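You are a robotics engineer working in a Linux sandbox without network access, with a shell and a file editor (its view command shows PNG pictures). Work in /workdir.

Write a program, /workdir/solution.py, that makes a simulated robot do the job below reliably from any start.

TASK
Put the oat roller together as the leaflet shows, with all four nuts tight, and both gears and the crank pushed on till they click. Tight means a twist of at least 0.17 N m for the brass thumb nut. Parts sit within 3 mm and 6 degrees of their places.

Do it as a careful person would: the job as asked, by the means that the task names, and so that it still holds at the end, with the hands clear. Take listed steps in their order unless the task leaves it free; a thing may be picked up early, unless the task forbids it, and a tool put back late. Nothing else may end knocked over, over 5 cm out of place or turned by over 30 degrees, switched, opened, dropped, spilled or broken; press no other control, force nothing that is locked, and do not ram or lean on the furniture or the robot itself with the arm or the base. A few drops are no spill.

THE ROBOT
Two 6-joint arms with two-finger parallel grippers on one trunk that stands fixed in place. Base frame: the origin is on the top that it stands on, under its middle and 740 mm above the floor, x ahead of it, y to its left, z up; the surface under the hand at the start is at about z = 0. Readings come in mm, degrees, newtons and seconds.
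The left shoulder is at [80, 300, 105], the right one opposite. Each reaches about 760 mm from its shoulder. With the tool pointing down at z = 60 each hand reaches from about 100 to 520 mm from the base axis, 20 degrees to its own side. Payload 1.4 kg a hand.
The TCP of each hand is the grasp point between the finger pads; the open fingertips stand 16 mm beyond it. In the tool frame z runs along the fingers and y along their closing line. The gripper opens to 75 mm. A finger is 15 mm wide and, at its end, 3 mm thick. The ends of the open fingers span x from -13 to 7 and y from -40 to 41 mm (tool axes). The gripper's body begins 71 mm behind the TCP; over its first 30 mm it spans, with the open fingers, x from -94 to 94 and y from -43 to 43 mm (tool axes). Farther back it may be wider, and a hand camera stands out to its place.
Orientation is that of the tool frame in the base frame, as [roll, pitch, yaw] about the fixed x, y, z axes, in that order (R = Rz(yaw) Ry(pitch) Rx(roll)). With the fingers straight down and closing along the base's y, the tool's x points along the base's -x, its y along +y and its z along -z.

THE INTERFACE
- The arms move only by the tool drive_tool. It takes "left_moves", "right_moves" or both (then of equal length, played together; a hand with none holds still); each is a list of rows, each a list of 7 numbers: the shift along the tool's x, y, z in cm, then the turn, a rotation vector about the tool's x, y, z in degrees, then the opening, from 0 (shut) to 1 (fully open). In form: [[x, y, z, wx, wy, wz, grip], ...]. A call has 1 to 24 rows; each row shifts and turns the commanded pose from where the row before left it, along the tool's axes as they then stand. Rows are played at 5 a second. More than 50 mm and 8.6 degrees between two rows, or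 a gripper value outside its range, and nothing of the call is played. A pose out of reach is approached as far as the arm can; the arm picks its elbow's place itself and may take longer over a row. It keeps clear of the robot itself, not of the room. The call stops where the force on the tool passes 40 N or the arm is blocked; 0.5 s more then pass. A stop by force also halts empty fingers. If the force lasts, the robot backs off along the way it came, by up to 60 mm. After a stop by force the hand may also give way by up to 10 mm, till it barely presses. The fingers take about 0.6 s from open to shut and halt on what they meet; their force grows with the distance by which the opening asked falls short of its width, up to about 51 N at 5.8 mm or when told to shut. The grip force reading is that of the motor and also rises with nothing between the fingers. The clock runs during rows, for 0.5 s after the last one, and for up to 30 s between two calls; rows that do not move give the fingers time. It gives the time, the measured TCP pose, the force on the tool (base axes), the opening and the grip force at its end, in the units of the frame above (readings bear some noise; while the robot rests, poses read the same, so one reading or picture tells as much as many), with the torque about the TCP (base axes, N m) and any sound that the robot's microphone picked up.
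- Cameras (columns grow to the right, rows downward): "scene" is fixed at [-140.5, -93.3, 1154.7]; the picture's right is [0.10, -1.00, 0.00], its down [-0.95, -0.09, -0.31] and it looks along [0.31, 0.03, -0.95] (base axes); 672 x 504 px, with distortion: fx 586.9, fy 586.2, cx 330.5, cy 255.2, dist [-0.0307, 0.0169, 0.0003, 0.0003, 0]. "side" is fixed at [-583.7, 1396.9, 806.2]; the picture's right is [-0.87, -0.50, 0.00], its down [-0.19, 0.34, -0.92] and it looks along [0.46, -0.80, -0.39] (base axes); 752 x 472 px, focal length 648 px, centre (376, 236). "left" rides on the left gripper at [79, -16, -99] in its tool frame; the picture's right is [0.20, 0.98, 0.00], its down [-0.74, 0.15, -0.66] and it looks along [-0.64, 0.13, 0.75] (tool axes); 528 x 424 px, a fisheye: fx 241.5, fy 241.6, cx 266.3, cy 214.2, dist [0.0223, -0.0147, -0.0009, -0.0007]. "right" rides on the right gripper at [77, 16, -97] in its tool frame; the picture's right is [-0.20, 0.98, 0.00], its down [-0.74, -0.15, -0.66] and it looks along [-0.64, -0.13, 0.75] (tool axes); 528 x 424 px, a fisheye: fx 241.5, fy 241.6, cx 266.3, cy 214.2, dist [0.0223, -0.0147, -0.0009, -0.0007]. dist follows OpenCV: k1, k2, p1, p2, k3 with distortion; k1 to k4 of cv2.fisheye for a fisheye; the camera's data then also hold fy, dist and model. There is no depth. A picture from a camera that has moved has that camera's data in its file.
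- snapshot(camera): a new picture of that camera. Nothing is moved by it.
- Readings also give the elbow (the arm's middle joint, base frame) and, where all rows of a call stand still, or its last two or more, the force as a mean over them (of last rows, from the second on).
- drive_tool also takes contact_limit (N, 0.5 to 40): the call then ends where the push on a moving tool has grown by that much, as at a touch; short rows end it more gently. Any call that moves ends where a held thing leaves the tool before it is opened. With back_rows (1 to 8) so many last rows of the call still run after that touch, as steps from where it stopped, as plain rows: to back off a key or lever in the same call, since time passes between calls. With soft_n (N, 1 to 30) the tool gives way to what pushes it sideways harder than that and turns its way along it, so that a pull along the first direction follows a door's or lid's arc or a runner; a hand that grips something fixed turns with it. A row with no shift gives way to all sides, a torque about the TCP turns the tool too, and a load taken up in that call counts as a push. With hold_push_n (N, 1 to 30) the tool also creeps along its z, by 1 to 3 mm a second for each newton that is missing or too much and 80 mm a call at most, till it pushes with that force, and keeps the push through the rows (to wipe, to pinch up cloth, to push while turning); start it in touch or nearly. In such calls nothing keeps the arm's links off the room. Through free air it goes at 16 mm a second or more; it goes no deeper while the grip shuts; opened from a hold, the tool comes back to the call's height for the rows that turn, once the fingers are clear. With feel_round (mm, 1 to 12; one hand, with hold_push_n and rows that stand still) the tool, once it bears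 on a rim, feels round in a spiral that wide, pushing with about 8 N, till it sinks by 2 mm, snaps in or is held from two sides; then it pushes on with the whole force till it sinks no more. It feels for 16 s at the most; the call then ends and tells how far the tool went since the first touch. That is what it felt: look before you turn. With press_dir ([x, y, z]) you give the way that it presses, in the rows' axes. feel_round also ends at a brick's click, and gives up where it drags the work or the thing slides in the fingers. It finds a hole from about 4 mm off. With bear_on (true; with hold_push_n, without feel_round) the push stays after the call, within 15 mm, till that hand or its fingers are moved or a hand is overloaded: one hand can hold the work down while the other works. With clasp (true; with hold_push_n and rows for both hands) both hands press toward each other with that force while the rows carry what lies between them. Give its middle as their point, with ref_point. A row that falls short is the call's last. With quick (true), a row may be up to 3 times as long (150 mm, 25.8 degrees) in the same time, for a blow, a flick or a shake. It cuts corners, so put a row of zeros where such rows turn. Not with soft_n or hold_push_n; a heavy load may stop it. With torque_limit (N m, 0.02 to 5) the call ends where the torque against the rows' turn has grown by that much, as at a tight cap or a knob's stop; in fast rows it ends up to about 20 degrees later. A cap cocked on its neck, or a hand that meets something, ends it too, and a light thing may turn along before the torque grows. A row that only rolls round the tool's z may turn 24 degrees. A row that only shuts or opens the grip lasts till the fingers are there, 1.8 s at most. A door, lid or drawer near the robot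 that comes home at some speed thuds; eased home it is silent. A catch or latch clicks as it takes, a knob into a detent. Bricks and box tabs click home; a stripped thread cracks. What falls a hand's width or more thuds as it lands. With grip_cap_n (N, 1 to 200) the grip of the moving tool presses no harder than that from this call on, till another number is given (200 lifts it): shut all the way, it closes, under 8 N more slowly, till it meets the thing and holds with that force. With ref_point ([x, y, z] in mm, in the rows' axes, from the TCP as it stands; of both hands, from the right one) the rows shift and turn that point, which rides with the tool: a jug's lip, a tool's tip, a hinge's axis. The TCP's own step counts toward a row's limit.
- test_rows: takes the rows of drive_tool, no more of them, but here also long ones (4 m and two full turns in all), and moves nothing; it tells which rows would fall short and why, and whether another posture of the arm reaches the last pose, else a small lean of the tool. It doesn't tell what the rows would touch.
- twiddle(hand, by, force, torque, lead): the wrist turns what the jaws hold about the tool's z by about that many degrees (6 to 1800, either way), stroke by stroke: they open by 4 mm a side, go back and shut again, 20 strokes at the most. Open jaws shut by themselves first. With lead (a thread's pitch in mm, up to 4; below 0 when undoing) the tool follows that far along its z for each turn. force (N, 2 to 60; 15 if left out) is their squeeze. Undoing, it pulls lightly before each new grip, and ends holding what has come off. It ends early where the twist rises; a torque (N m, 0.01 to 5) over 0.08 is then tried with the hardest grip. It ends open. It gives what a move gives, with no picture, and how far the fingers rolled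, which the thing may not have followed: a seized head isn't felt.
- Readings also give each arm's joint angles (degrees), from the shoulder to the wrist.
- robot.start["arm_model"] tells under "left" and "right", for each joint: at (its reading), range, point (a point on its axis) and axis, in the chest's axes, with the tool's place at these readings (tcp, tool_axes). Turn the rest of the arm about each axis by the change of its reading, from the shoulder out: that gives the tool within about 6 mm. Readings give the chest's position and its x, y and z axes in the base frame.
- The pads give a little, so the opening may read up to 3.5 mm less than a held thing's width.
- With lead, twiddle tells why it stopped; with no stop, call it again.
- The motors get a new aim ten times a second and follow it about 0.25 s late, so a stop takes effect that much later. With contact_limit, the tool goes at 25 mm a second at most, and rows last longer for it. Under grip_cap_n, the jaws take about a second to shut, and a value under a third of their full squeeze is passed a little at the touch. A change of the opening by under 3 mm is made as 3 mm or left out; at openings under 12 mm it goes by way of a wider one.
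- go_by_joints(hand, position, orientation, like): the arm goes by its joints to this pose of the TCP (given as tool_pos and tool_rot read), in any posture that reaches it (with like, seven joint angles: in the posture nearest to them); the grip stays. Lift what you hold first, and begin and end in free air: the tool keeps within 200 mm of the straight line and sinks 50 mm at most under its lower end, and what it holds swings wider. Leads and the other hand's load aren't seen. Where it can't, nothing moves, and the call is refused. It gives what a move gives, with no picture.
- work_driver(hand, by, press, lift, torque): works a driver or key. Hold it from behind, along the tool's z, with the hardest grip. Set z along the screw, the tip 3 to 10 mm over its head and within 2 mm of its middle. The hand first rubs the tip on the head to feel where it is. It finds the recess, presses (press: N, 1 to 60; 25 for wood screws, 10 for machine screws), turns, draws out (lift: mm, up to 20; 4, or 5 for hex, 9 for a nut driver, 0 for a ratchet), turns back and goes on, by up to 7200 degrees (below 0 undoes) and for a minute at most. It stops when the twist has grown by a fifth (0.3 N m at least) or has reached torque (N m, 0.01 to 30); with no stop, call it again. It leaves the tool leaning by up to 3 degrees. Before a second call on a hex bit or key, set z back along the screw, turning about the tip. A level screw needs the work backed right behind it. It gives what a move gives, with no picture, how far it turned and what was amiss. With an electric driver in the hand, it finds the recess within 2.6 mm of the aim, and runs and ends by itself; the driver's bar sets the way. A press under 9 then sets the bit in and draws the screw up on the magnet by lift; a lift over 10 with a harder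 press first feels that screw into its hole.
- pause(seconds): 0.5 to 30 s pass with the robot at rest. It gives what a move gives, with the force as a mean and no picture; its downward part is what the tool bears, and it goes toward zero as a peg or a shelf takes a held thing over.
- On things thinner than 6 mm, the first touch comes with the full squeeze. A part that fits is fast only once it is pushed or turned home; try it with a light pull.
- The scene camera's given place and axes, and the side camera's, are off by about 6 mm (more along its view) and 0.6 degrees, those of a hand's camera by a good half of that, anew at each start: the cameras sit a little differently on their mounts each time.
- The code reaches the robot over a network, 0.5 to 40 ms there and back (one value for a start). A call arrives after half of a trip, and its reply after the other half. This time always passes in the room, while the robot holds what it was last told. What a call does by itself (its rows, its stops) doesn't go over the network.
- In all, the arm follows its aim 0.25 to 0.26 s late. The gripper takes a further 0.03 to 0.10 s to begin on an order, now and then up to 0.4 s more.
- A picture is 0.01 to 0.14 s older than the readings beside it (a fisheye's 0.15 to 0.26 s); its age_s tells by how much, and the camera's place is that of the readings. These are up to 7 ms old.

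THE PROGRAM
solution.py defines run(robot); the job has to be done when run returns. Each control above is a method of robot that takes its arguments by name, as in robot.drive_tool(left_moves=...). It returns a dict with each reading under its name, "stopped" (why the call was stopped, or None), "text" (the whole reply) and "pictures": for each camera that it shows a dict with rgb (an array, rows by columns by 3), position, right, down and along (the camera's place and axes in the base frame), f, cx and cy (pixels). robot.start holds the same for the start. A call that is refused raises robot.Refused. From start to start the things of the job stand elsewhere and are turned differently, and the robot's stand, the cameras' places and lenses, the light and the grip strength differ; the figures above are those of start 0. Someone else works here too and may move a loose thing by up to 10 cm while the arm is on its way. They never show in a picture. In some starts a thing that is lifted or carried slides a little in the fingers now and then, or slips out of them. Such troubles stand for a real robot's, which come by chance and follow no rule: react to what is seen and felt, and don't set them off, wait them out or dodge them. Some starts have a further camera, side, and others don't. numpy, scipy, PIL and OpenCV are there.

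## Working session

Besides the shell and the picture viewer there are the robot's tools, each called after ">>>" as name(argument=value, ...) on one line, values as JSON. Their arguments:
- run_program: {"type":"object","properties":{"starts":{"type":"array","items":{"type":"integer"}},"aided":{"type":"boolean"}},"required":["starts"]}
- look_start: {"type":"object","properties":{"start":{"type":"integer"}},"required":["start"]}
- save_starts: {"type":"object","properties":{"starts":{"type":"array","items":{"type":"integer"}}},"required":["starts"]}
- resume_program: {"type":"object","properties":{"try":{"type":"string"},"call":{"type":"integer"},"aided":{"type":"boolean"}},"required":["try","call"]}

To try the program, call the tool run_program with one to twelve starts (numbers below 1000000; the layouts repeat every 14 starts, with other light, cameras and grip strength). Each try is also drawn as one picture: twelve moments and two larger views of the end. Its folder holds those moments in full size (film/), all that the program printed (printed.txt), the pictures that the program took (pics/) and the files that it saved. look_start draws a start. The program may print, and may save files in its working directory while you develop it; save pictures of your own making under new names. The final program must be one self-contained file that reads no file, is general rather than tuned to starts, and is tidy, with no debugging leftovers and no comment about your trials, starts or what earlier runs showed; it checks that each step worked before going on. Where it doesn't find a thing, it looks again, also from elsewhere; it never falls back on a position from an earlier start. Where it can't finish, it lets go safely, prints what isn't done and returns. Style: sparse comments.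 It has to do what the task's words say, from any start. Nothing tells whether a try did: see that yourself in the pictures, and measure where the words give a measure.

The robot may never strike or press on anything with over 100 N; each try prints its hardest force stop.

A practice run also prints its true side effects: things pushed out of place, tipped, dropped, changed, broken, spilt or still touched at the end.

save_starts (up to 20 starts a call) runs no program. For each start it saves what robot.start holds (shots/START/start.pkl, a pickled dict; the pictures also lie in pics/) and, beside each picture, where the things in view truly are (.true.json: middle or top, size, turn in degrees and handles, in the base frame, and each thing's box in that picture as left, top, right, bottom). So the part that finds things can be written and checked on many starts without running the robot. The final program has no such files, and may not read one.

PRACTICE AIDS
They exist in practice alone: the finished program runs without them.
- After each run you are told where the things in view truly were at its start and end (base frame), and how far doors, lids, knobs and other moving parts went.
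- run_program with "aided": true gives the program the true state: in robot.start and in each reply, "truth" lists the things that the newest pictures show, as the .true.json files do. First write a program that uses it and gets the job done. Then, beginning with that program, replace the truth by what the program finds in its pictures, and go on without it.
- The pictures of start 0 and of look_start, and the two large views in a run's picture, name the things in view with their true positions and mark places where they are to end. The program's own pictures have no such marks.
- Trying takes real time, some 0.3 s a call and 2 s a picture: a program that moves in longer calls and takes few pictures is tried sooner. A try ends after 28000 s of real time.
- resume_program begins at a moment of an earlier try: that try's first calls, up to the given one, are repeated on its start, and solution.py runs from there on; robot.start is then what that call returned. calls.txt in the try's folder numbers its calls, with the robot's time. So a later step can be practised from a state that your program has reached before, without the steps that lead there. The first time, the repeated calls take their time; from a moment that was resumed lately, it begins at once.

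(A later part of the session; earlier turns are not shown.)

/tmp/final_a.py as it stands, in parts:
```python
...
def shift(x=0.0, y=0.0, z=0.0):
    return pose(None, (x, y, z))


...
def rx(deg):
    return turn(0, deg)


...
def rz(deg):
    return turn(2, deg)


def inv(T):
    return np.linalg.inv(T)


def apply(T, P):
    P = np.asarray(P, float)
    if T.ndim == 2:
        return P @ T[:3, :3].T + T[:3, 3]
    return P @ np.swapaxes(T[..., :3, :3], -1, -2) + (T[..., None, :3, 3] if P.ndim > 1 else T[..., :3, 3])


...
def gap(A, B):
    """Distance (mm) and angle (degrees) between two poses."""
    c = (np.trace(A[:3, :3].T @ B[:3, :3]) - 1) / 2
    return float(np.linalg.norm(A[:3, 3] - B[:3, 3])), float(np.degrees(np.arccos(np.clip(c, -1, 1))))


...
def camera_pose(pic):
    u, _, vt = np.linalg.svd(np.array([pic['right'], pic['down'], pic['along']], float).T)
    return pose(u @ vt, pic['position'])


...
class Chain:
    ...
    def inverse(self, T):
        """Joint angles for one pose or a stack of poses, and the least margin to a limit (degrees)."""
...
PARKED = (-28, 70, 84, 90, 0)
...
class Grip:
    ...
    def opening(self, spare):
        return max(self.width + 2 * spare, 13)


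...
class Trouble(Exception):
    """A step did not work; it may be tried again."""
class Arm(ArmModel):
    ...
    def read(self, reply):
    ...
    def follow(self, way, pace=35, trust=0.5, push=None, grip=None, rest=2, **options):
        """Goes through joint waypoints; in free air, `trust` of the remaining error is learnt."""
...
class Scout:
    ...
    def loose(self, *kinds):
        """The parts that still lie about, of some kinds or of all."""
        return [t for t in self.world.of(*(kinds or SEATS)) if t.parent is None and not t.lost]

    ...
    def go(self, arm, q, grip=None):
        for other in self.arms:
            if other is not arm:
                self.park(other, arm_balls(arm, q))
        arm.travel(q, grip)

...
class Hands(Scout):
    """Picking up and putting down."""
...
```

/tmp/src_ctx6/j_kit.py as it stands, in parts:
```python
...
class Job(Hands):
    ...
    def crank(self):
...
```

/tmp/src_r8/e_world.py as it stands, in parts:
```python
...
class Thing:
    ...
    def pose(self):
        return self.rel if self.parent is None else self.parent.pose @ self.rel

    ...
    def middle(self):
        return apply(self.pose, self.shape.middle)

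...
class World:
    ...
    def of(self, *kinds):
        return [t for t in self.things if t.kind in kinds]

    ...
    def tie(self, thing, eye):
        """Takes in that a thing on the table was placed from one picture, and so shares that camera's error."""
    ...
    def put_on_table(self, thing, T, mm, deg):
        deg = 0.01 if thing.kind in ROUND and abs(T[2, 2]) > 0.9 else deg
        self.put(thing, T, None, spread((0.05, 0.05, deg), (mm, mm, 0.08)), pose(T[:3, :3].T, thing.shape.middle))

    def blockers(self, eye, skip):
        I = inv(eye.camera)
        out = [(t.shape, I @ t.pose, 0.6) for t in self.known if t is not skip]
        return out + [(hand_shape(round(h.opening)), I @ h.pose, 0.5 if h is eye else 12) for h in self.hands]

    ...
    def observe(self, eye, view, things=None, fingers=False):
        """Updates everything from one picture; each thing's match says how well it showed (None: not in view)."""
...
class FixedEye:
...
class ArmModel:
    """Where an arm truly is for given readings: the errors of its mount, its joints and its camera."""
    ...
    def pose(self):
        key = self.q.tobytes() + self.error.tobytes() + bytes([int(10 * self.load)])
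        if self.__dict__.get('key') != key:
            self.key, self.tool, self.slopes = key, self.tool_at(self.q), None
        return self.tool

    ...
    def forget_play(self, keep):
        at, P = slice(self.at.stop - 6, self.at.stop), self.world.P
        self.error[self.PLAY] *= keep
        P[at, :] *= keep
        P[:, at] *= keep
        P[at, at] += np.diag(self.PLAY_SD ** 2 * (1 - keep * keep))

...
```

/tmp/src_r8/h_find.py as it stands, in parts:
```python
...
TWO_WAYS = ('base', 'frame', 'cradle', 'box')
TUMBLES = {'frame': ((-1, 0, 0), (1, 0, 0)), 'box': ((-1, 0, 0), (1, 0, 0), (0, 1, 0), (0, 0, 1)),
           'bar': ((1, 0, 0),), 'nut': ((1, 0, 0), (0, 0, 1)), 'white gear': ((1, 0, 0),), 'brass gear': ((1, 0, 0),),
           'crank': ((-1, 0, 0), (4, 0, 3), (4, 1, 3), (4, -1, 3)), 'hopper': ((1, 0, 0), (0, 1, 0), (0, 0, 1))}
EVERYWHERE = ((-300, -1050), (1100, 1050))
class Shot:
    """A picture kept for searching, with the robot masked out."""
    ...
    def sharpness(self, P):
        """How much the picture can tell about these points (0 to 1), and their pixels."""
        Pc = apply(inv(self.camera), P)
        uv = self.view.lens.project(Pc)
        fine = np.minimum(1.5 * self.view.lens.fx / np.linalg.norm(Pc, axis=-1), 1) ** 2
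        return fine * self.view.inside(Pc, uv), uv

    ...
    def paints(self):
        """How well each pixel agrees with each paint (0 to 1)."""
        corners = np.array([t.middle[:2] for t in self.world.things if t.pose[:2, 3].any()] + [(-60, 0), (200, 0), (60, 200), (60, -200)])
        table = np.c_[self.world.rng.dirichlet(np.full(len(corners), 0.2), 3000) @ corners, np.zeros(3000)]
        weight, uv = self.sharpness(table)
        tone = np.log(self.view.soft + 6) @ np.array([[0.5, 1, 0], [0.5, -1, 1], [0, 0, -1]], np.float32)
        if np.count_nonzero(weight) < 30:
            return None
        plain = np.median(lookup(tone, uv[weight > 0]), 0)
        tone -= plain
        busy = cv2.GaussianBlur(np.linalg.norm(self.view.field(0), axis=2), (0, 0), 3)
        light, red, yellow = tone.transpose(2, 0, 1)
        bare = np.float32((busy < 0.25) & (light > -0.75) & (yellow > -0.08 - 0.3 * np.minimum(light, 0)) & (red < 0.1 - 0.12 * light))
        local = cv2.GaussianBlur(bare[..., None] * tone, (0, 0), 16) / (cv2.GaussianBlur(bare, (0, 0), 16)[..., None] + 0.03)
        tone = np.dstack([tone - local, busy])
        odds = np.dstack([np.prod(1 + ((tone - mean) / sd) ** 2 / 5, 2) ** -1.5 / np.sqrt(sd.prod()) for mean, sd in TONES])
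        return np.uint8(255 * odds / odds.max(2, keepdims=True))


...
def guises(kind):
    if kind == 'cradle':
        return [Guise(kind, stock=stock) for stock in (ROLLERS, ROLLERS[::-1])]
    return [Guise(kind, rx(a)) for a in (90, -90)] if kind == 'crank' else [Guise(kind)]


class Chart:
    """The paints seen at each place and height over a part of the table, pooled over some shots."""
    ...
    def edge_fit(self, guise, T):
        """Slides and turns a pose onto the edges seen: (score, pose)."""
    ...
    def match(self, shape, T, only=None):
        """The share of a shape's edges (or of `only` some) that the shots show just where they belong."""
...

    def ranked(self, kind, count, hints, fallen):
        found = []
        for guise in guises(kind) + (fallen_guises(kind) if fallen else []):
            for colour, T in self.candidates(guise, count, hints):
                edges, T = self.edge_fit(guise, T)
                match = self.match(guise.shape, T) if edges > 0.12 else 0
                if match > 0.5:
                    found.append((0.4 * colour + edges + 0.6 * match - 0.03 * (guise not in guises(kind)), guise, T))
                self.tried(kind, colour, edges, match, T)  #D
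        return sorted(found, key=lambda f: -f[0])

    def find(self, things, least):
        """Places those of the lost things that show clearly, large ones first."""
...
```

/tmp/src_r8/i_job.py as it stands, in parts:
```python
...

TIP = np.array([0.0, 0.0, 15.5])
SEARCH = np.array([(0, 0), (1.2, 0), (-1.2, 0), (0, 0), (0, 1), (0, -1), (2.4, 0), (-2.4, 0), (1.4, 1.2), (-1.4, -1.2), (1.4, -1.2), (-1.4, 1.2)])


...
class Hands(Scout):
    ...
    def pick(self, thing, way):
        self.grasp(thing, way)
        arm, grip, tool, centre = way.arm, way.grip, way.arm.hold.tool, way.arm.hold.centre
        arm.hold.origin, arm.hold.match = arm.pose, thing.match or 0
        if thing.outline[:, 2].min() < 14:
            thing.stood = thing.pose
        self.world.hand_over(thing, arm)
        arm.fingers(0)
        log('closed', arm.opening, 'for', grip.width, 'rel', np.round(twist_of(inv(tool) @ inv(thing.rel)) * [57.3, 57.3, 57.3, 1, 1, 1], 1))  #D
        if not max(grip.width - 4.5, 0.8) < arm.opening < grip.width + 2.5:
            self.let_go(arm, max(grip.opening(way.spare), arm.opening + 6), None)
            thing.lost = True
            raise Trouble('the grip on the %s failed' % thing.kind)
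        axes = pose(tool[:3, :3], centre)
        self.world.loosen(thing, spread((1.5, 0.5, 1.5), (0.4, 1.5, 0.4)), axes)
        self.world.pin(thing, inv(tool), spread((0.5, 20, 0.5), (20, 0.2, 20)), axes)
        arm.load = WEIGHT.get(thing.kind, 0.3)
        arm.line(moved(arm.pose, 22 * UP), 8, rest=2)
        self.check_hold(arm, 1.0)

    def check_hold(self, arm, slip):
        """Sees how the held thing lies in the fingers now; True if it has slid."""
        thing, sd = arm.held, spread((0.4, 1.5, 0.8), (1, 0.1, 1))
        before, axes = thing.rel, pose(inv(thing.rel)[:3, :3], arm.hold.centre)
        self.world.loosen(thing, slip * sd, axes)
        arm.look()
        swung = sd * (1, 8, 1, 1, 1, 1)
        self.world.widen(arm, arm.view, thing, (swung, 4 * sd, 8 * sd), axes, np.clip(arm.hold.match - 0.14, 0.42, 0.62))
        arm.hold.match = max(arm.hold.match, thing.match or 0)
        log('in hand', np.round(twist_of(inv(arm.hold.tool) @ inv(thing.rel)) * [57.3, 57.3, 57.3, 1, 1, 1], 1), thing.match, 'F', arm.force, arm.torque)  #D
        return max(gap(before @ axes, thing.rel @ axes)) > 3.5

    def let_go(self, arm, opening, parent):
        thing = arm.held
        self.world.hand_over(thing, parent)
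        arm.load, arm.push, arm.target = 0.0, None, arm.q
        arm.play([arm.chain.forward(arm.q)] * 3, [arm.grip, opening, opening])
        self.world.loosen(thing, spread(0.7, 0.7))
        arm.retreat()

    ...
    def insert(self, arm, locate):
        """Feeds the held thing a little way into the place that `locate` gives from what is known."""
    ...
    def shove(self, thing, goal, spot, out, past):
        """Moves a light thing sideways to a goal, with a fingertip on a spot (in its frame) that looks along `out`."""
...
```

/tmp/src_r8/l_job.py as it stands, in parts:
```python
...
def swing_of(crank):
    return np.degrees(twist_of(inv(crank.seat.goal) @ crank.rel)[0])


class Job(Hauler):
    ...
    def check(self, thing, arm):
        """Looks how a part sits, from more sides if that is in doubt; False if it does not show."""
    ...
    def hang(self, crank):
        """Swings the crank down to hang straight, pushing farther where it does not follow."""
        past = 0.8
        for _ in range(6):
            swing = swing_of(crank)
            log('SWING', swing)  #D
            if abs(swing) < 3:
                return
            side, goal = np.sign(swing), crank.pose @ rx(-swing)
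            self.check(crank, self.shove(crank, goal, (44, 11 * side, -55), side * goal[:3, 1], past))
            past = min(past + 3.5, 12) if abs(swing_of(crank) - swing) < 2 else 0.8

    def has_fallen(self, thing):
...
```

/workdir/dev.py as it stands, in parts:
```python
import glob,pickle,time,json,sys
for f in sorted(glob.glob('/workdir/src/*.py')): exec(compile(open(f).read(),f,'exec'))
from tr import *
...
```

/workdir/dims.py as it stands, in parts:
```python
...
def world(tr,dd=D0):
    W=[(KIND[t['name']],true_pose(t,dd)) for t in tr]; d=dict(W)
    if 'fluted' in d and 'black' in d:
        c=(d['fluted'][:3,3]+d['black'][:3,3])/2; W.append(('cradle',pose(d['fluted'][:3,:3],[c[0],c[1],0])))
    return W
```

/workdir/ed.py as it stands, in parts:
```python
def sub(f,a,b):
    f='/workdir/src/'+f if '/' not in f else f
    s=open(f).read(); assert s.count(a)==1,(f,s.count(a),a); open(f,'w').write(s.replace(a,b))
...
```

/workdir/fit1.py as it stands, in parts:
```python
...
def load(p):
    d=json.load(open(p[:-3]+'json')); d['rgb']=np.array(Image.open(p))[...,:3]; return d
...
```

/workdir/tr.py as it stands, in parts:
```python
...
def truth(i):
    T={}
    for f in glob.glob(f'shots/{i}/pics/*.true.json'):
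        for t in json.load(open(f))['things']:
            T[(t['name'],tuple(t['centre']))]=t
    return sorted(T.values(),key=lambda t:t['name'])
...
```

```bash
cd /workdir; export OMP_NUM_THREADS=1 OPENBLAS_NUM_THREADS=1
python3 - <<'E'
import sys; sys.path.insert(0,'/workdir')
from ed import *
sub('h_find.py',"""        corners = np.array([t.middle[:2] for t in self.world.things if t.pose[:2, 3].any()] + [(-60, 0), (200, 0), (60, 200), (60, -200)])
        table = np.c_[self.world.rng.dirichlet(np.full(len(corners), 0.2), 3000) @ corners, np.zeros(3000)]
        weight, uv = self.sharpness(table)
        tone = np.log(self.view.soft + 6) @ np.array([[0.5, 1, 0], [0.5, -1, 1], [0, 0, -1]], np.float32)
        if np.count_nonzero(weight) < 30:
            return None
""","""        corners = [t.middle[:2] for t in self.world.things if t.pose[:2, 3].any()] + [(-60, 0), (200, 0), (60, 200), (60, -200)]
        for corners in (corners, corners + [(450, 0), (300, 300), (300, -300)]):
            weight, uv = self.sharpness(np.c_[self.world.rng.dirichlet(np.full(len(corners), 0.2), 3000) @ corners, np.zeros(3000)])
            if np.count_nonzero(weight) > 150:
                break
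        if np.count_nonzero(weight) < 30:
            return None
        tone = np.log(self.view.soft + 6) @ np.array([[0.5, 1, 0], [0.5, -1, 1], [0, 0, -1]], np.float32)
""")
sub('i_job.py',"""        if not max(grip.width - 4.5, 0.8) < arm.opening < grip.width + 2.5:
            self.let_go(arm, max(grip.opening(way.spare), arm.opening + 6), None)
            thing.lost = True
""","""        twin = self.mistaken_for(thing, grip.width, arm.opening)
        if twin or not max(grip.width - 4.5, 0.8) < arm.opening < grip.width + 2.5:
            self.let_go(arm, max(grip.opening(way.spare), arm.opening + 8), None)
            if twin:
                self.world.swap(thing, twin)
                raise Trouble('the %s was taken for a %s' % (thing.kind, twin.kind))
            thing.lost = True
""")
sub('i_job.py',"""    def check_hold(self, arm, slip):""","""    def mistaken_for(self, thing, width, felt):
        \"\"\"Where the width felt tells that a nut is in truth the brass gear, or the other way round: the part to swap it with.\"\"\"
        if BRASS_WIDTHS.get(thing.kind) == width:
            for other in self.loose(*BRASS_WIDTHS):
                if other.kind != thing.kind and -3.3 < felt - BRASS_WIDTHS[other.kind] < 0.5:
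                    return other

    def check_hold(self, arm, slip):""")
sub('i_job.py',"""TIP = np.array([0.0, 0.0, 15.5])
""","""TIP = np.array([0.0, 0.0, 15.5])
BRASS_WIDTHS = {'nut': 23.5, 'brass gear': 27.5}
""")
sub('e_world.py',"""    def blockers(self, eye, skip):""","""    def swap(self, a, b):
        \"\"\"Takes in that two things on the table were mistaken for each other.\"\"\"
        a.kind, a.shape, b.kind, b.shape = b.kind, b.shape, a.kind, a.shape
        for thing in (a, b):
            self.put_on_table(thing, thing.pose, 2.5, 2)

    def blockers(self, eye, skip):""")
sub('l_job.py',"""        past = 0.8
        for _ in range(6):
            swing = swing_of(crank)
            log('SWING', swing)  #D
            if abs(swing) < 3:
                return
            side, goal = np.sign(swing), crank.pose @ rx(-swing)
            self.check(crank, self.shove(crank, goal, (44, 11 * side, -55), side * goal[:3, 1], past))
            past = min(past + 3.5, 12) if abs(swing_of(crank) - swing) < 2 else 0.8
""","""        past = {1: 0.8, -1: 0.8}
        for tries in range(9):
            swing = swing_of(crank)
            log('SWING', swing)  #D
            if abs(swing) < 3 + tries / 5:
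                return
            side, goal = np.sign(swing), crank.pose @ rx(-swing)
            self.check(crank, self.shove(crank, goal, (44, 11 * side, -55), side * goal[:3, 1], past[side]))
            past[side] = np.clip(past[side] + np.clip(0.5 * side * swing_of(crank), -4, 2.5), -5, 12)
""")
sub('l_job.py','pushing farther where it does not follow.','learning for each side how far the finger has to go.')
E
sh mk.sh >/dev/null 2>&1
cat > fz.py <<'E'
exec(open('dev.py').read())
import glob
ArmModel.grip=75
def pic(f):
    p=json.load(open(f[:-4]+'.json')); p['rgb']=cv2.imread(f)[...,::-1].copy(); return p
for n in sys.argv[1:]:
    t0=time.time(); d='runs/037_start%s/pics/'%n; W=World(); arms=[ArmModel(W,s) for s in('left','right')]; P=pic(d+'000_scene.png'); eye=FixedEye(W,P); shots=[]
    for a,s in zip(arms,(1,-1)): a.opening=75; a.q=a.chain.inverse(shift(397,298*s,132)@rz(180)@rx(180))[0]
    shots.append(Shot(W,eye,P)); F=sorted(f for f in glob.glob(d+'0*.png') if not f.split('/')[-1].startswith('000'))
    for a in arms: a.q=np.r_[-45.,PARKED]
    shots.append(Shot(W,eye,pic(F[0]))); eye.settled=True; Chart(W,shots,EVERYWHERE).find(W.things,0.88); print(n,'scene',len(W.known),[(t.kind[:3],*np.round(t.middle[:2])) for t in W.of('brass gear','nut') if not t.lost])
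    for t in W.known: W.tie(t,eye)
    last=None
    for f in F[1:7]:
        if 'scene' in f: break
        a=arms['right' in f]; p=pic(f)
        if last is not None and last is not a: last.q=np.r_[-45.,PARKED]
        last=a; a.q=a.chain.inverse(camera_pose(p)@inv(a.mount))[0]; a.forget_play(0); shots.append(Shot(W,a,p))
        for _ in range(1 if a.settled else 2):
            tr=W.observe(a,shots[-1].view,None,True); a.looks+=sum(t.quality>0.5 for t in tr)>2
    for t in W.things: t.lost=True
    ch=Chart(W,[s for s in shots if s.eye.settled],EVERYWHERE); hints=[t.pose for t in W.of('brass gear') if t.pose[:2,3].any()]
    ch.find([t for t in W.things if t.kind not in('nut','brass gear')],0.66); N=ch.ranked('nut',8,[],False); G=ch.ranked('brass gear',9,hints,False); ng=guises('nut')[0]
    for s,g,T in G[:7]:
        e,Tn=ch.edge_fit(ng,T); m=ch.match(ng.shape,Tn); eg,_=ch.edge_fit(g,T)
        print('  ',np.round(T[:2,3]),'gear %.2f'%s,'nut',['%.2f'%x[0] for x in N if gap(x[2],T)[0]<9],'edges g/n %.2f %.2f'%(eg,e),'match g/n %.2f %.2f'%(ch.match(g.shape,T),m),flush=True)
    print(len(ch.shots),'shots',round(time.time()-t0),'s',flush=True)
E
(timeout 130 python3 fz.py 157 154 > /tmp/z1.txt 2>&1 &) ; timeout 130 python3 fz.py 160 152 > /tmp/z2.txt 2>&1; sleep 3; cat /tmp/z1.txt /tmp/z2.txt
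```

```text
157 scene 16 [('bra', 342.0, 145.0), ('nut', 470.0, -61.0), ('nut', 323.0, -193.0), ('nut', 337.0, 26.0), ('nut', 156.0, -255.0)]
   [ 145. -253.] gear 0.94 nut ['1.26'] edges g/n 0.42 0.46 match g/n 0.51 0.80
8 shots 27 s
154 scene 10 [('bra', 175.0, -237.0), ('nut', 242.0, 332.0)]
   [ 194. -244.] gear 1.32 nut ['1.08'] edges g/n 0.51 0.44 match g/n 0.87 0.57
   [ 194. -244.] gear 1.32 nut ['1.08'] edges g/n 0.52 0.44 match g/n 0.87 0.58
   [261. 327.] gear 0.93 nut ['1.18'] edges g/n 0.37 0.38 match g/n 0.51 0.84
8 shots 24 s
160 scene 15 [('bra', 564.0, -339.0), ('nut', 148.0, -180.0), ('nut', 239.0, 128.0), ('nut', 295.0, -234.0), ('nut', 139.0, -47.0)]
   [ 555. -344.] gear 1.06 nut ['0.85'] edges g/n 0.41 0.32 match g/n 0.81 0.55
   [ 555. -344.] gear 1.05 nut ['0.85'] edges g/n 0.41 0.33 match g/n 0.81 0.56
8 shots 26 s
152 scene 14 [('bra', 764.0, -507.0), ('nut', 406.0, 20.0), ('nut', 127.0, -71.0), ('nut', 115.0, 220.0), ('nut', 154.0, 110.0)]
   [ 787. -504.] gear 1.21 nut ['0.99', '0.92'] edges g/n 0.50 0.42 match g/n 0.76 0.58
   [ 786. -504.] gear 1.19 nut ['0.99', '0.92'] edges g/n 0.49 0.42 match g/n 0.75 0.54
   [ 786. -504.] gear 1.04 nut ['0.99', '0.92'] edges g/n 0.50 0.41 match g/n 0.67 0.54
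8 shots 26 s
```

```bash
cd /workdir; export OMP_NUM_THREADS=1 OPENBLAS_NUM_THREADS=1
python3 - <<'E'
import sys; sys.path.insert(0,'/workdir')
from ed import *
sub('h_find.py',"""                    found.append((0.4 * colour + edges + 0.6 * match - 0.03 * (guise not in guises(kind)), guise, T))
""","""                    doubt = 2 * max(self.rival_match(kind, T) - match, 0) if guise in guises(kind) else 0.03
                    found.append((0.4 * colour + edges + 0.6 * match - doubt, guise, T))
""")
sub('h_find.py',"""    def ranked(self, kind, count, hints, fallen):""","""    def rival_match(self, kind, T):
        \"\"\"How well the part that looks much like this kind shows in the same place.\"\"\"
        if kind not in RIVALS:
            return 0.0
        guise = guises(RIVALS[kind])[0]
        return self.match(guise.shape, self.edge_fit(guise, T)[1])

    def ranked(self, kind, count, hints, fallen):""")
sub('h_find.py',"""TUMBLES = {""","""RIVALS = {'nut': 'brass gear', 'brass gear': 'nut'}
TUMBLES = {""")
E
sh mk.sh >/dev/null 2>&1
python3 - <<'E'
s=open('/workdir/fz.py').read()
s=s.replace("    print(len(ch.shots),'shots'","    ch.find(W.things,0.66); print('  found',[(t.kind[:3],*np.round(t.middle[:2])) for t in W.of('brass gear','nut') if not t.lost],'lost',[t.kind for t in W.things if t.lost]); print('  nuts',[(*np.round(T[:2,3]),round(s,2)) for s,g,T in N])\n    print(len(ch.shots),'shots'")
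open('/workdir/fz.py','w').write(s)
E
(timeout 200 sh -c "python3 fz.py 157 154; python3 fd.py 28 29 30 33 34" > /tmp/z1.txt 2>&1 &) ; timeout 200 sh -c "python3 fz.py 160 ; python3 fd.py 35 36 37 38 39 40" > /tmp/z2.txt 2>&1; sleep 3; cat /tmp/z1.txt /tmp/z2.txt | sed 's/SURE.*//; s/bas:.*whi:/whi:/'; ls runs/037_start160/pics | tail -70 | grep png | tr '\n' ' '; cat runs/037_start160/printed.txt runs/037_start157/printed.txt
```

```text
157 scene 15 [('nut', 323.0, -193.0), ('nut', 337.0, 26.0), ('nut', 156.0, -255.0), ('nut', 344.0, 142.0)]
  found [('nut', 325.0, 31.0), ('nut', 312.0, -190.0), ('nut', 334.0, 147.0), ('nut', 145.0, -252.0)] lost ['brass gear']
  nuts [(145.0, -252.0, 1.27), (333.0, 147.0, 1.24), (312.0, -190.0, 1.23), (325.0, 31.0, 1.09)]
8 shots 33 s
154 scene 10 [('bra', 175.0, -237.0), ('nut', 242.0, 332.0)]
   [ 196. -243.] gear 1.33 nut ['0.48'] edges g/n 0.52 0.44 match g/n 0.87 0.58
   [ 196. -243.] gear 1.33 nut ['0.48'] edges g/n 0.52 0.43 match g/n 0.87 0.58
   [262. 329.] gear 0.33 nut ['1.18', '1.05'] edges g/n 0.37 0.38 match g/n 0.54 0.84
   [262. 328.] gear 0.21 nut ['1.18', '1.05'] edges g/n 0.38 0.38 match g/n 0.53 0.84
  found [('bra', 195.0, -243.0), ('nut', 260.0, 105.0), ('nut', 361.0, -11.0), ('nut', 263.0, 328.0), ('nut', 350.0, 100.0)] lost []
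  nuts [(350.0, 100.0, 1.21), (263.0, 329.0, 1.18), (361.0, -10.0, 1.15), (260.0, 105.0, 1.14), (262.0, 328.0, 1.05), (195.0, -243.0, 0.48)]
8 shots 21 s
28 scene 9s whi:4/0 bra:4/0 nut:111/0 nut:3/0 nut:8/0 nut:7/0 
28 all   15s whi:3/0 bra:4/0 nut:6/0 nut:4/0 nut:111/0 nut:6/0 
29 scene 8s whi:-- bra:17/0 nut:-- nut:22/0 nut:18/0 nut:17/0 
29 all   12s whi:19/0 bra:17/0 nut:53/0 nut:21/0 nut:18/0 nut:17/0 
30 scene 7s whi:6/0 bra:4/0 nut:175/0 nut:3/0 nut:1/0 nut:1/0 
30 all   12s whi:6/0 bra:4/0 nut:4/0 nut:172/0 nut:3/0 nut:2/0 
33 scene 8s whi:13/0 bra:9/0 nut:13/0 nut:157/0 nut:11/0 nut:11/0 
33 all   12s whi:10/0 bra:11/0 nut:11/0 nut:11/0 nut:12/0 nut:158/0 
34 scene 9s whi:29/0 bra:22/0 nut:22/0 nut:15/0 nut:151/0 nut:18/0 
34 all   12s whi:28/0 bra:21/0 nut:21/0 nut:16/0 nut:151/0 nut:17/0 
160 scene 15 [('bra', 564.0, -339.0), ('nut', 148.0, -180.0), ('nut', 239.0, 127.0), ('nut', 295.0, -233.0), ('nut', 138.0, -47.0)]
   [ 555. -344.] gear 1.06 nut ['0.30'] edges g/n 0.40 0.33 match g/n 0.82 0.53
   [ 555. -344.] gear 1.04 nut ['0.30'] edges g/n 0.40 0.32 match g/n 0.82 0.56
  found [('bra', 556.0, -344.0), ('nut', 228.0, 122.0), ('nut', 137.0, -187.0), ('nut', 127.0, -53.0), ('nut', 284.0, -240.0)] lost []
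  nuts [(284.0, -240.0, 1.33), (127.0, -52.0, 1.28), (137.0, -188.0, 1.25), (284.0, -240.0, 1.2), (228.0, 122.0, 1.11), (357.0, 103.0, 0.77), (552.0, -344.0, 0.3)]
8 shots 30 s
35 scene 12s whi:3/0 bra:2/0 nut:7/0 nut:5/0 nut:225/0 nut:4/0 
35 all   12s whi:3/0 bra:4/0 nut:5/0 nut:228/0 nut:4/0 nut:3/0 
36 scene 8s whi:14/0 bra:16/0 nut:12/0 nut:9/0 nut:10/0 nut:50/0 
36 all   13s whi:13/0 bra:16/0 nut:10/0 nut:10/0 nut:12/0 nut:50/0 
37 scene 8s whi:9/0 bra:10/0 nut:147/0 nut:3/0 nut:5/0 nut:6/0 
37 all   12s whi:9/0 bra:9/0 nut:4/0 nut:5/0 nut:149/0 nut:6/0 
38 scene 8s whi:16/0 bra:17/0 nut:18/0 nut:17/0 nut:18/0 nut:126/0 
38 all   13s whi:17/0 bra:17/0 nut:17/0 nut:129/0 nut:15/0 nut:16/0 
39 scene 8s whi:5/0 bra:2/0 nut:6/0 nut:3/0 nut:134/0 nut:3/0 
39 all   15s whi:5/0 bra:2/0 nut:4/0 nut:132/0 nut:4/0 nut:4/0 
40 scene 10s whi:4/0 bra:3/0 nut:4/0 nut:11/0 nut:10/0 nut:188/0 
40 all   13s whi:4/0 bra:2/0 nut:4/0 nut:9/0 nut:5/0 nut:186/0 
754_scene.png 755_scene.png 757_right.png 759_right.png 762_left.png 764_left.png 767_right.png 769_right.png 771_right.png 774_left.png 777_right.png 779_right.png 783_right.png 785_right.png 788_left.png 790_left.png 793_right.png 795_right.png 797_right.png 800_left.png 803_right.png 805_right.png 810_left.png 815_right.png 817_right.png 818_scene.png 819_scene.png 821_right.png 824_right.png 826_scene.png 828_scene.png 830_scene.png 832_scene.png 834_scene.png 835_scene.png solution.py:724: RuntimeWarning: invalid value encountered in divide
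  return total / weight - 0.003 * np.sum(G * G, 1)
Trying again: the base is not where it was
Trying again: the fluted roller slipped out of the fingers
Trying again: the grip on the nut failed
Trying again: not found: nut
Trying again: not found: nut
Trying again: the nut cannot be reached
Trying again: the nut cannot be reached
Trying again: the nut cannot be reached
Trying again: the nut cannot be reached
Trying again: the nut cannot be reached
Trying again: the nut cannot be reached
Trying again: the nut cannot be reached
Stopped: the nut cannot be reached
Not done: a nut is not fitted; a nut is not fitted; a white gear is not fitted; a brass gear is not fitted; a crank is not fitted; a hopper is not fitted; a lid is not fitted
Trying again: the grip on a nut failed
Trying again: the grip on a nut failed
Trying again: the grip on a nut failed
Trying again: the grip on a nut failed
Trying again: the grip on a nut failed
Trying again: the nut does not sit right
Trying again: the nut does not go in
Trying again: the nut is not where it was
Trying again: not found: nut
Trying again: not found: nut
Stopped: not found: nut
Not done: a nut is not fitted; a white gear is not fitted; a brass gear is not fitted; a crank is not fitted; a hopper is not fitted; a lid is not fitted
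```

```bash
cd /workdir; export OMP_NUM_THREADS=1 OPENBLAS_NUM_THREADS=1
python3 - <<'E'
import cv2,glob,json,numpy as np
F=sorted(glob.glob('runs/037_start160/pics/*.png')); N=lambda f:int(f.split('/')[-1][:3])
F=[f for f in F if 676<=N(f)<=760 or N(f)>=821][:30]
T=[]
for f in F:
    im=cv2.resize(cv2.imread(f),(330,265)); p=json.load(open(f[:-4]+'.json'))
    cv2.putText(im,f.split('/')[-1][:-4]+' %d,%d,%d'%tuple(p['position']),(3,16),0,0.5,(0,0,255),2); T.append(im)
while len(T)%6: T.append(T[0]*0)
cv2.imwrite('/tmp/m.png',np.vstack([np.hstack(T[i:i+6]) for i in range(0,len(T),6)]))
E
cat > fz2.py <<'E'
s=open('fz.py').read().replace("F[1:7]","F[1:8]").split("    for t in W.things: t.lost=True")[0]
s+='''    for t in W.things: t.lost=True
    ch=Chart(W,[s for s in shots if s.eye.settled],EVERYWHERE); ch.find([t for t in W.things if t.kind!='brass gear'],0.66); g=guises('brass gear')[0]
    Chart.tried=lambda s,k,c,e,m,T:print('   ',k,np.round(T[:2,3]),round(c,2),round(e,2),round(m,2))
    print([(round(s,2),np.round(T[:2,3])) for s,g,T in ch.ranked('brass gear',9,[],False)])
    e,T=ch.edge_fit(g,shift(98,-506)); print(e,T[:2,3],ch.match(g.shape,T),ch.rival_match('brass gear',T),[round(float(s.sharpness(np.array([[102.,-506,6]]))[0][0]),2) for s in ch.shots])
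'''
exec(s)
E
timeout 60 python3 fz2.py 157
```

```text
157 scene 15 [('nut', 323.0, -193.0), ('nut', 337.0, 26.0), ('nut', 156.0, -255.0), ('nut', 344.0, 142.0)]
    brass gear [335. 147.] 0.55 0.44 0.23
    brass gear [326.  31.] 0.46 0.39 0.42
    brass gear [ 309. -190.] 0.45 0.45 0.38
    brass gear [ 145. -252.] 0.41 0.37 0.35
    brass gear [461. -65.] 0.32 0.31 0.43
    brass gear [326.  31.] 0.44 0.36 0.43
    brass gear [ 309. -190.] 0.41 0.44 0.37
    brass gear [-118. -607.] 0.24 0.21 0.24
    brass gear [335. 147.] 0.4 0.44 0.24
[]
0.11288420254358171 [ 101.52 -502.36] 0.34407583966928285 0.5261603381055114 [0.3, 0.0, 0.0, 0.23, 0.0, 0.0, 0.0, 0.0, 0.0]
```

View /tmp/m.png

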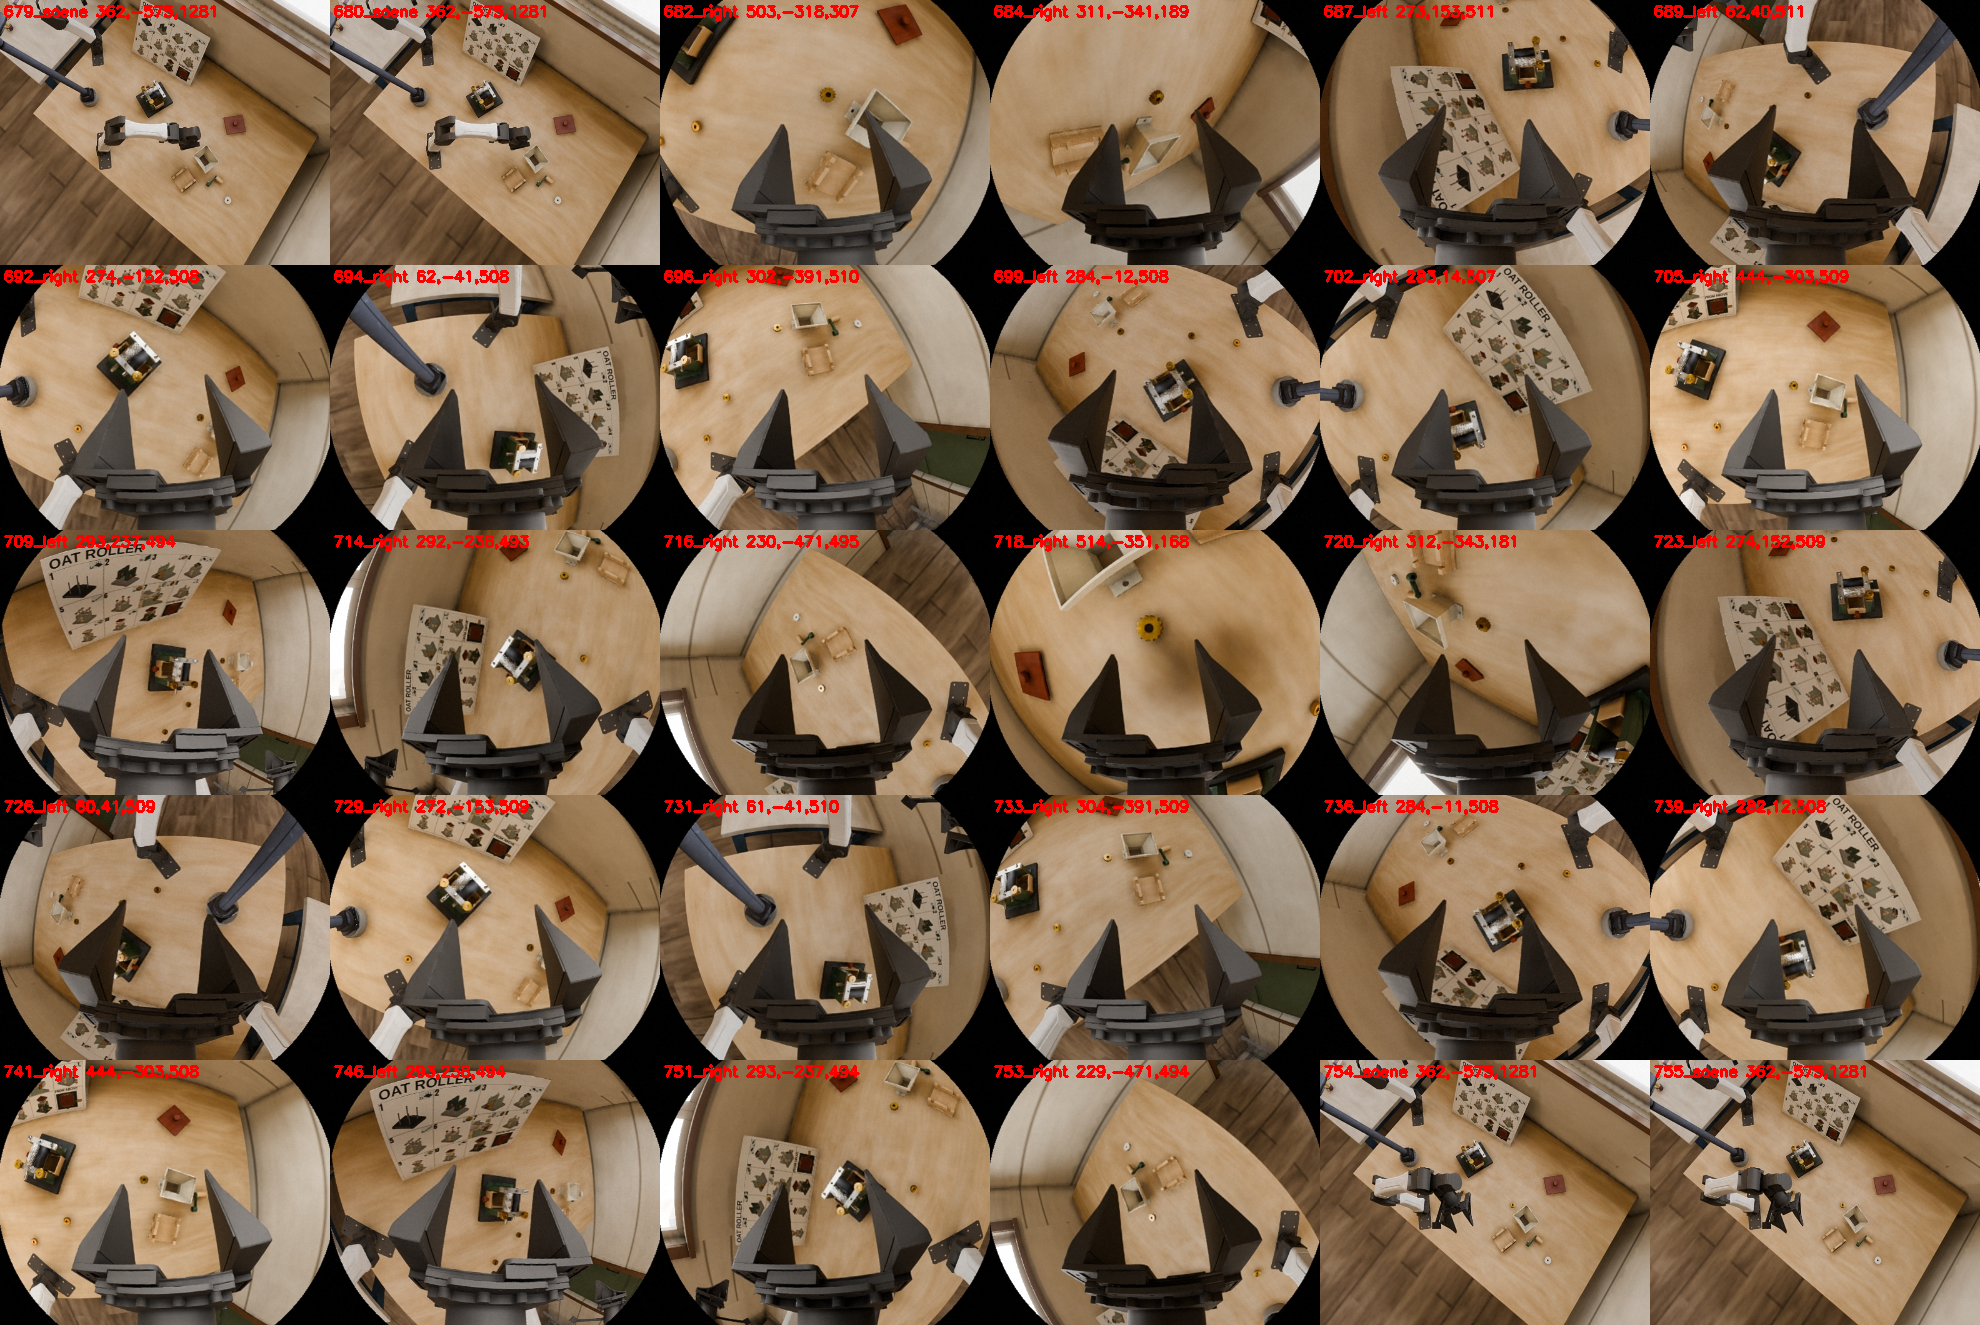

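```bash
cd /workdir; export OMP_NUM_THREADS=1 OPENBLAS_NUM_THREADS=1
cat > fz2.py <<'E'
s=open('fz.py').read().replace("F[1:7]","F[1:8]").split("    for t in W.things: t.lost=True")[0]
s+='''    for t in W.things: t.lost=True
    print([(t['name'],t['centre']) for t in truth(3) if 'brass' in t['name'] or 'gear' in t['name']])
    ch=Chart(W,[s for s in shots if s.eye.settled],EVERYWHERE); ch.find([t for t in W.things if t.kind!='brass gear'],0.66); g=guises('brass gear')[0]; tiles=[]
    e,T=ch.edge_fit(g,shift(461,-65)); print(e,T[:2,3],ch.match(g.shape,T),ch.rival_match('brass gear',T))
    for s in ch.shots:
        w,uv=s.sharpness(apply(T,[[0.,0,6]])); im=s.view.rgb[...,::-1].copy(); c=cv2.getRectSubPix(im,(60,60),tuple(map(float,np.clip(uv[0],0,400)))) if 0 else cv2.getRectSubPix(im,(60,60),(float(np.clip(uv[0][0],0,im.shape[1]-1)),float(np.clip(uv[0][1],0,im.shape[0]-1))))
        c=cv2.resize(c,(200,200),interpolation=cv2.INTER_CUBIC); cv2.circle(c,(100,100),2,(0,0,255),-1); cv2.putText(c,'%.2f'%w[0],(3,16),0,0.6,(0,0,255),2); tiles.append(c)
    cv2.imwrite('/tmp/m.png',np.hstack(tiles))
'''
exec(s)
E
timeout 60 python3 fz2.py 157
```

```text
157 scene 15 [('nut', 323.0, -193.0), ('nut', 337.0, 26.0), ('nut', 156.0, -255.0), ('nut', 344.0, 142.0)]
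[('brass gear', [102.0, -506.0, 6.0]), ('brass thumb nut', [330.0, 28.0, 8.0]), ('brass thumb nut', [151.0, -253.0, 8.0]), ('brass thumb nut', [337.0, 144.0, 8.0]), ('white gear', [424.0, -619.0, 6.0])]
0.4262680788988324 [460.84 -67.69] 0.38421540583118624 0.0
[ WARN:0@31.994] global loadsave.cpp:1063 imwrite_ Unsupported depth image for selected encoder is fallbacked to CV_8U.
```

View /tmp/m.png

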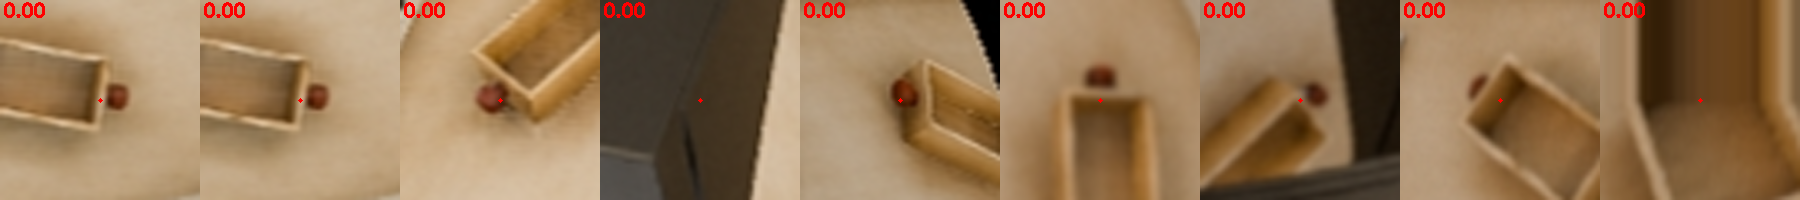

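```bash
cd /workdir; export OMP_NUM_THREADS=1 OPENBLAS_NUM_THREADS=1
python3 - <<'E'
import sys; sys.path.insert(0,'/workdir')
from ed import *
sub('i_job.py',"if BRASS_WIDTHS.get(thing.kind) == width:","if BRASS_WIDTHS.get(thing.kind) == width and not thing.turn_shows:")
E
sh mk.sh >/dev/null 2>&1
cat > ut.py <<'E'
exec(open('dev.py').read())
W=World(); H=Hands.__new__(Hands); H.world=W
for k,t in enumerate(W.of('nut','brass gear')): W.put_on_table(t,shift(100*k,0,0),2,2)
g,n=W.of('brass gear')[0],W.of('nut')[0]
print([getattr(H.mistaken_for(t,w,f),'kind',None) for t,w,f in((n,23.5,22.9),(n,23.5,25.4),(n,23.5,26.4),(n,23.5,3),(g,27.5,25.4),(g,27.5,21.0),(g,12,21))])
W.swap(n,g); print(n.kind,g.kind,len(W.of('nut')),{1:2,-1:3}[np.sign(-3.3)])
E
python3 ut.py; timeout 45 python3 mock.py 3 | tail -3 | cut -c1-200; sh fin.sh; python3 -m pyflakes solution.py 2>&1 | head; python3 -c "import solution"; grep -c "#D" solution.py; rm -rf /tmp/src_r9; cp -r src /tmp/src_r9; cp solution.py /tmp/final_b.py; diff /tmp/final_a.py solution.py | grep -c '^>'
```

```text
[None, 'brass gear', 'brass gear', None, None, 'nut', None]
brass gear nut 4 3
195 42.4 CARRY nut 0.3 tool z [ 0.26 -0.43 -0.87]
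203 43.0 ARC right 19 [-0.2   0.17 -0.97]
225 43.3 STEP OK fit ['nut'] clock None
lines 3286 longest 163 unused: ['run']
undefined: set()
unused local camera_at {'q'}
unused local candidates {'layer'}
write-only attrs {'key'}
python3.13: No module named pyflakes
0
42
```

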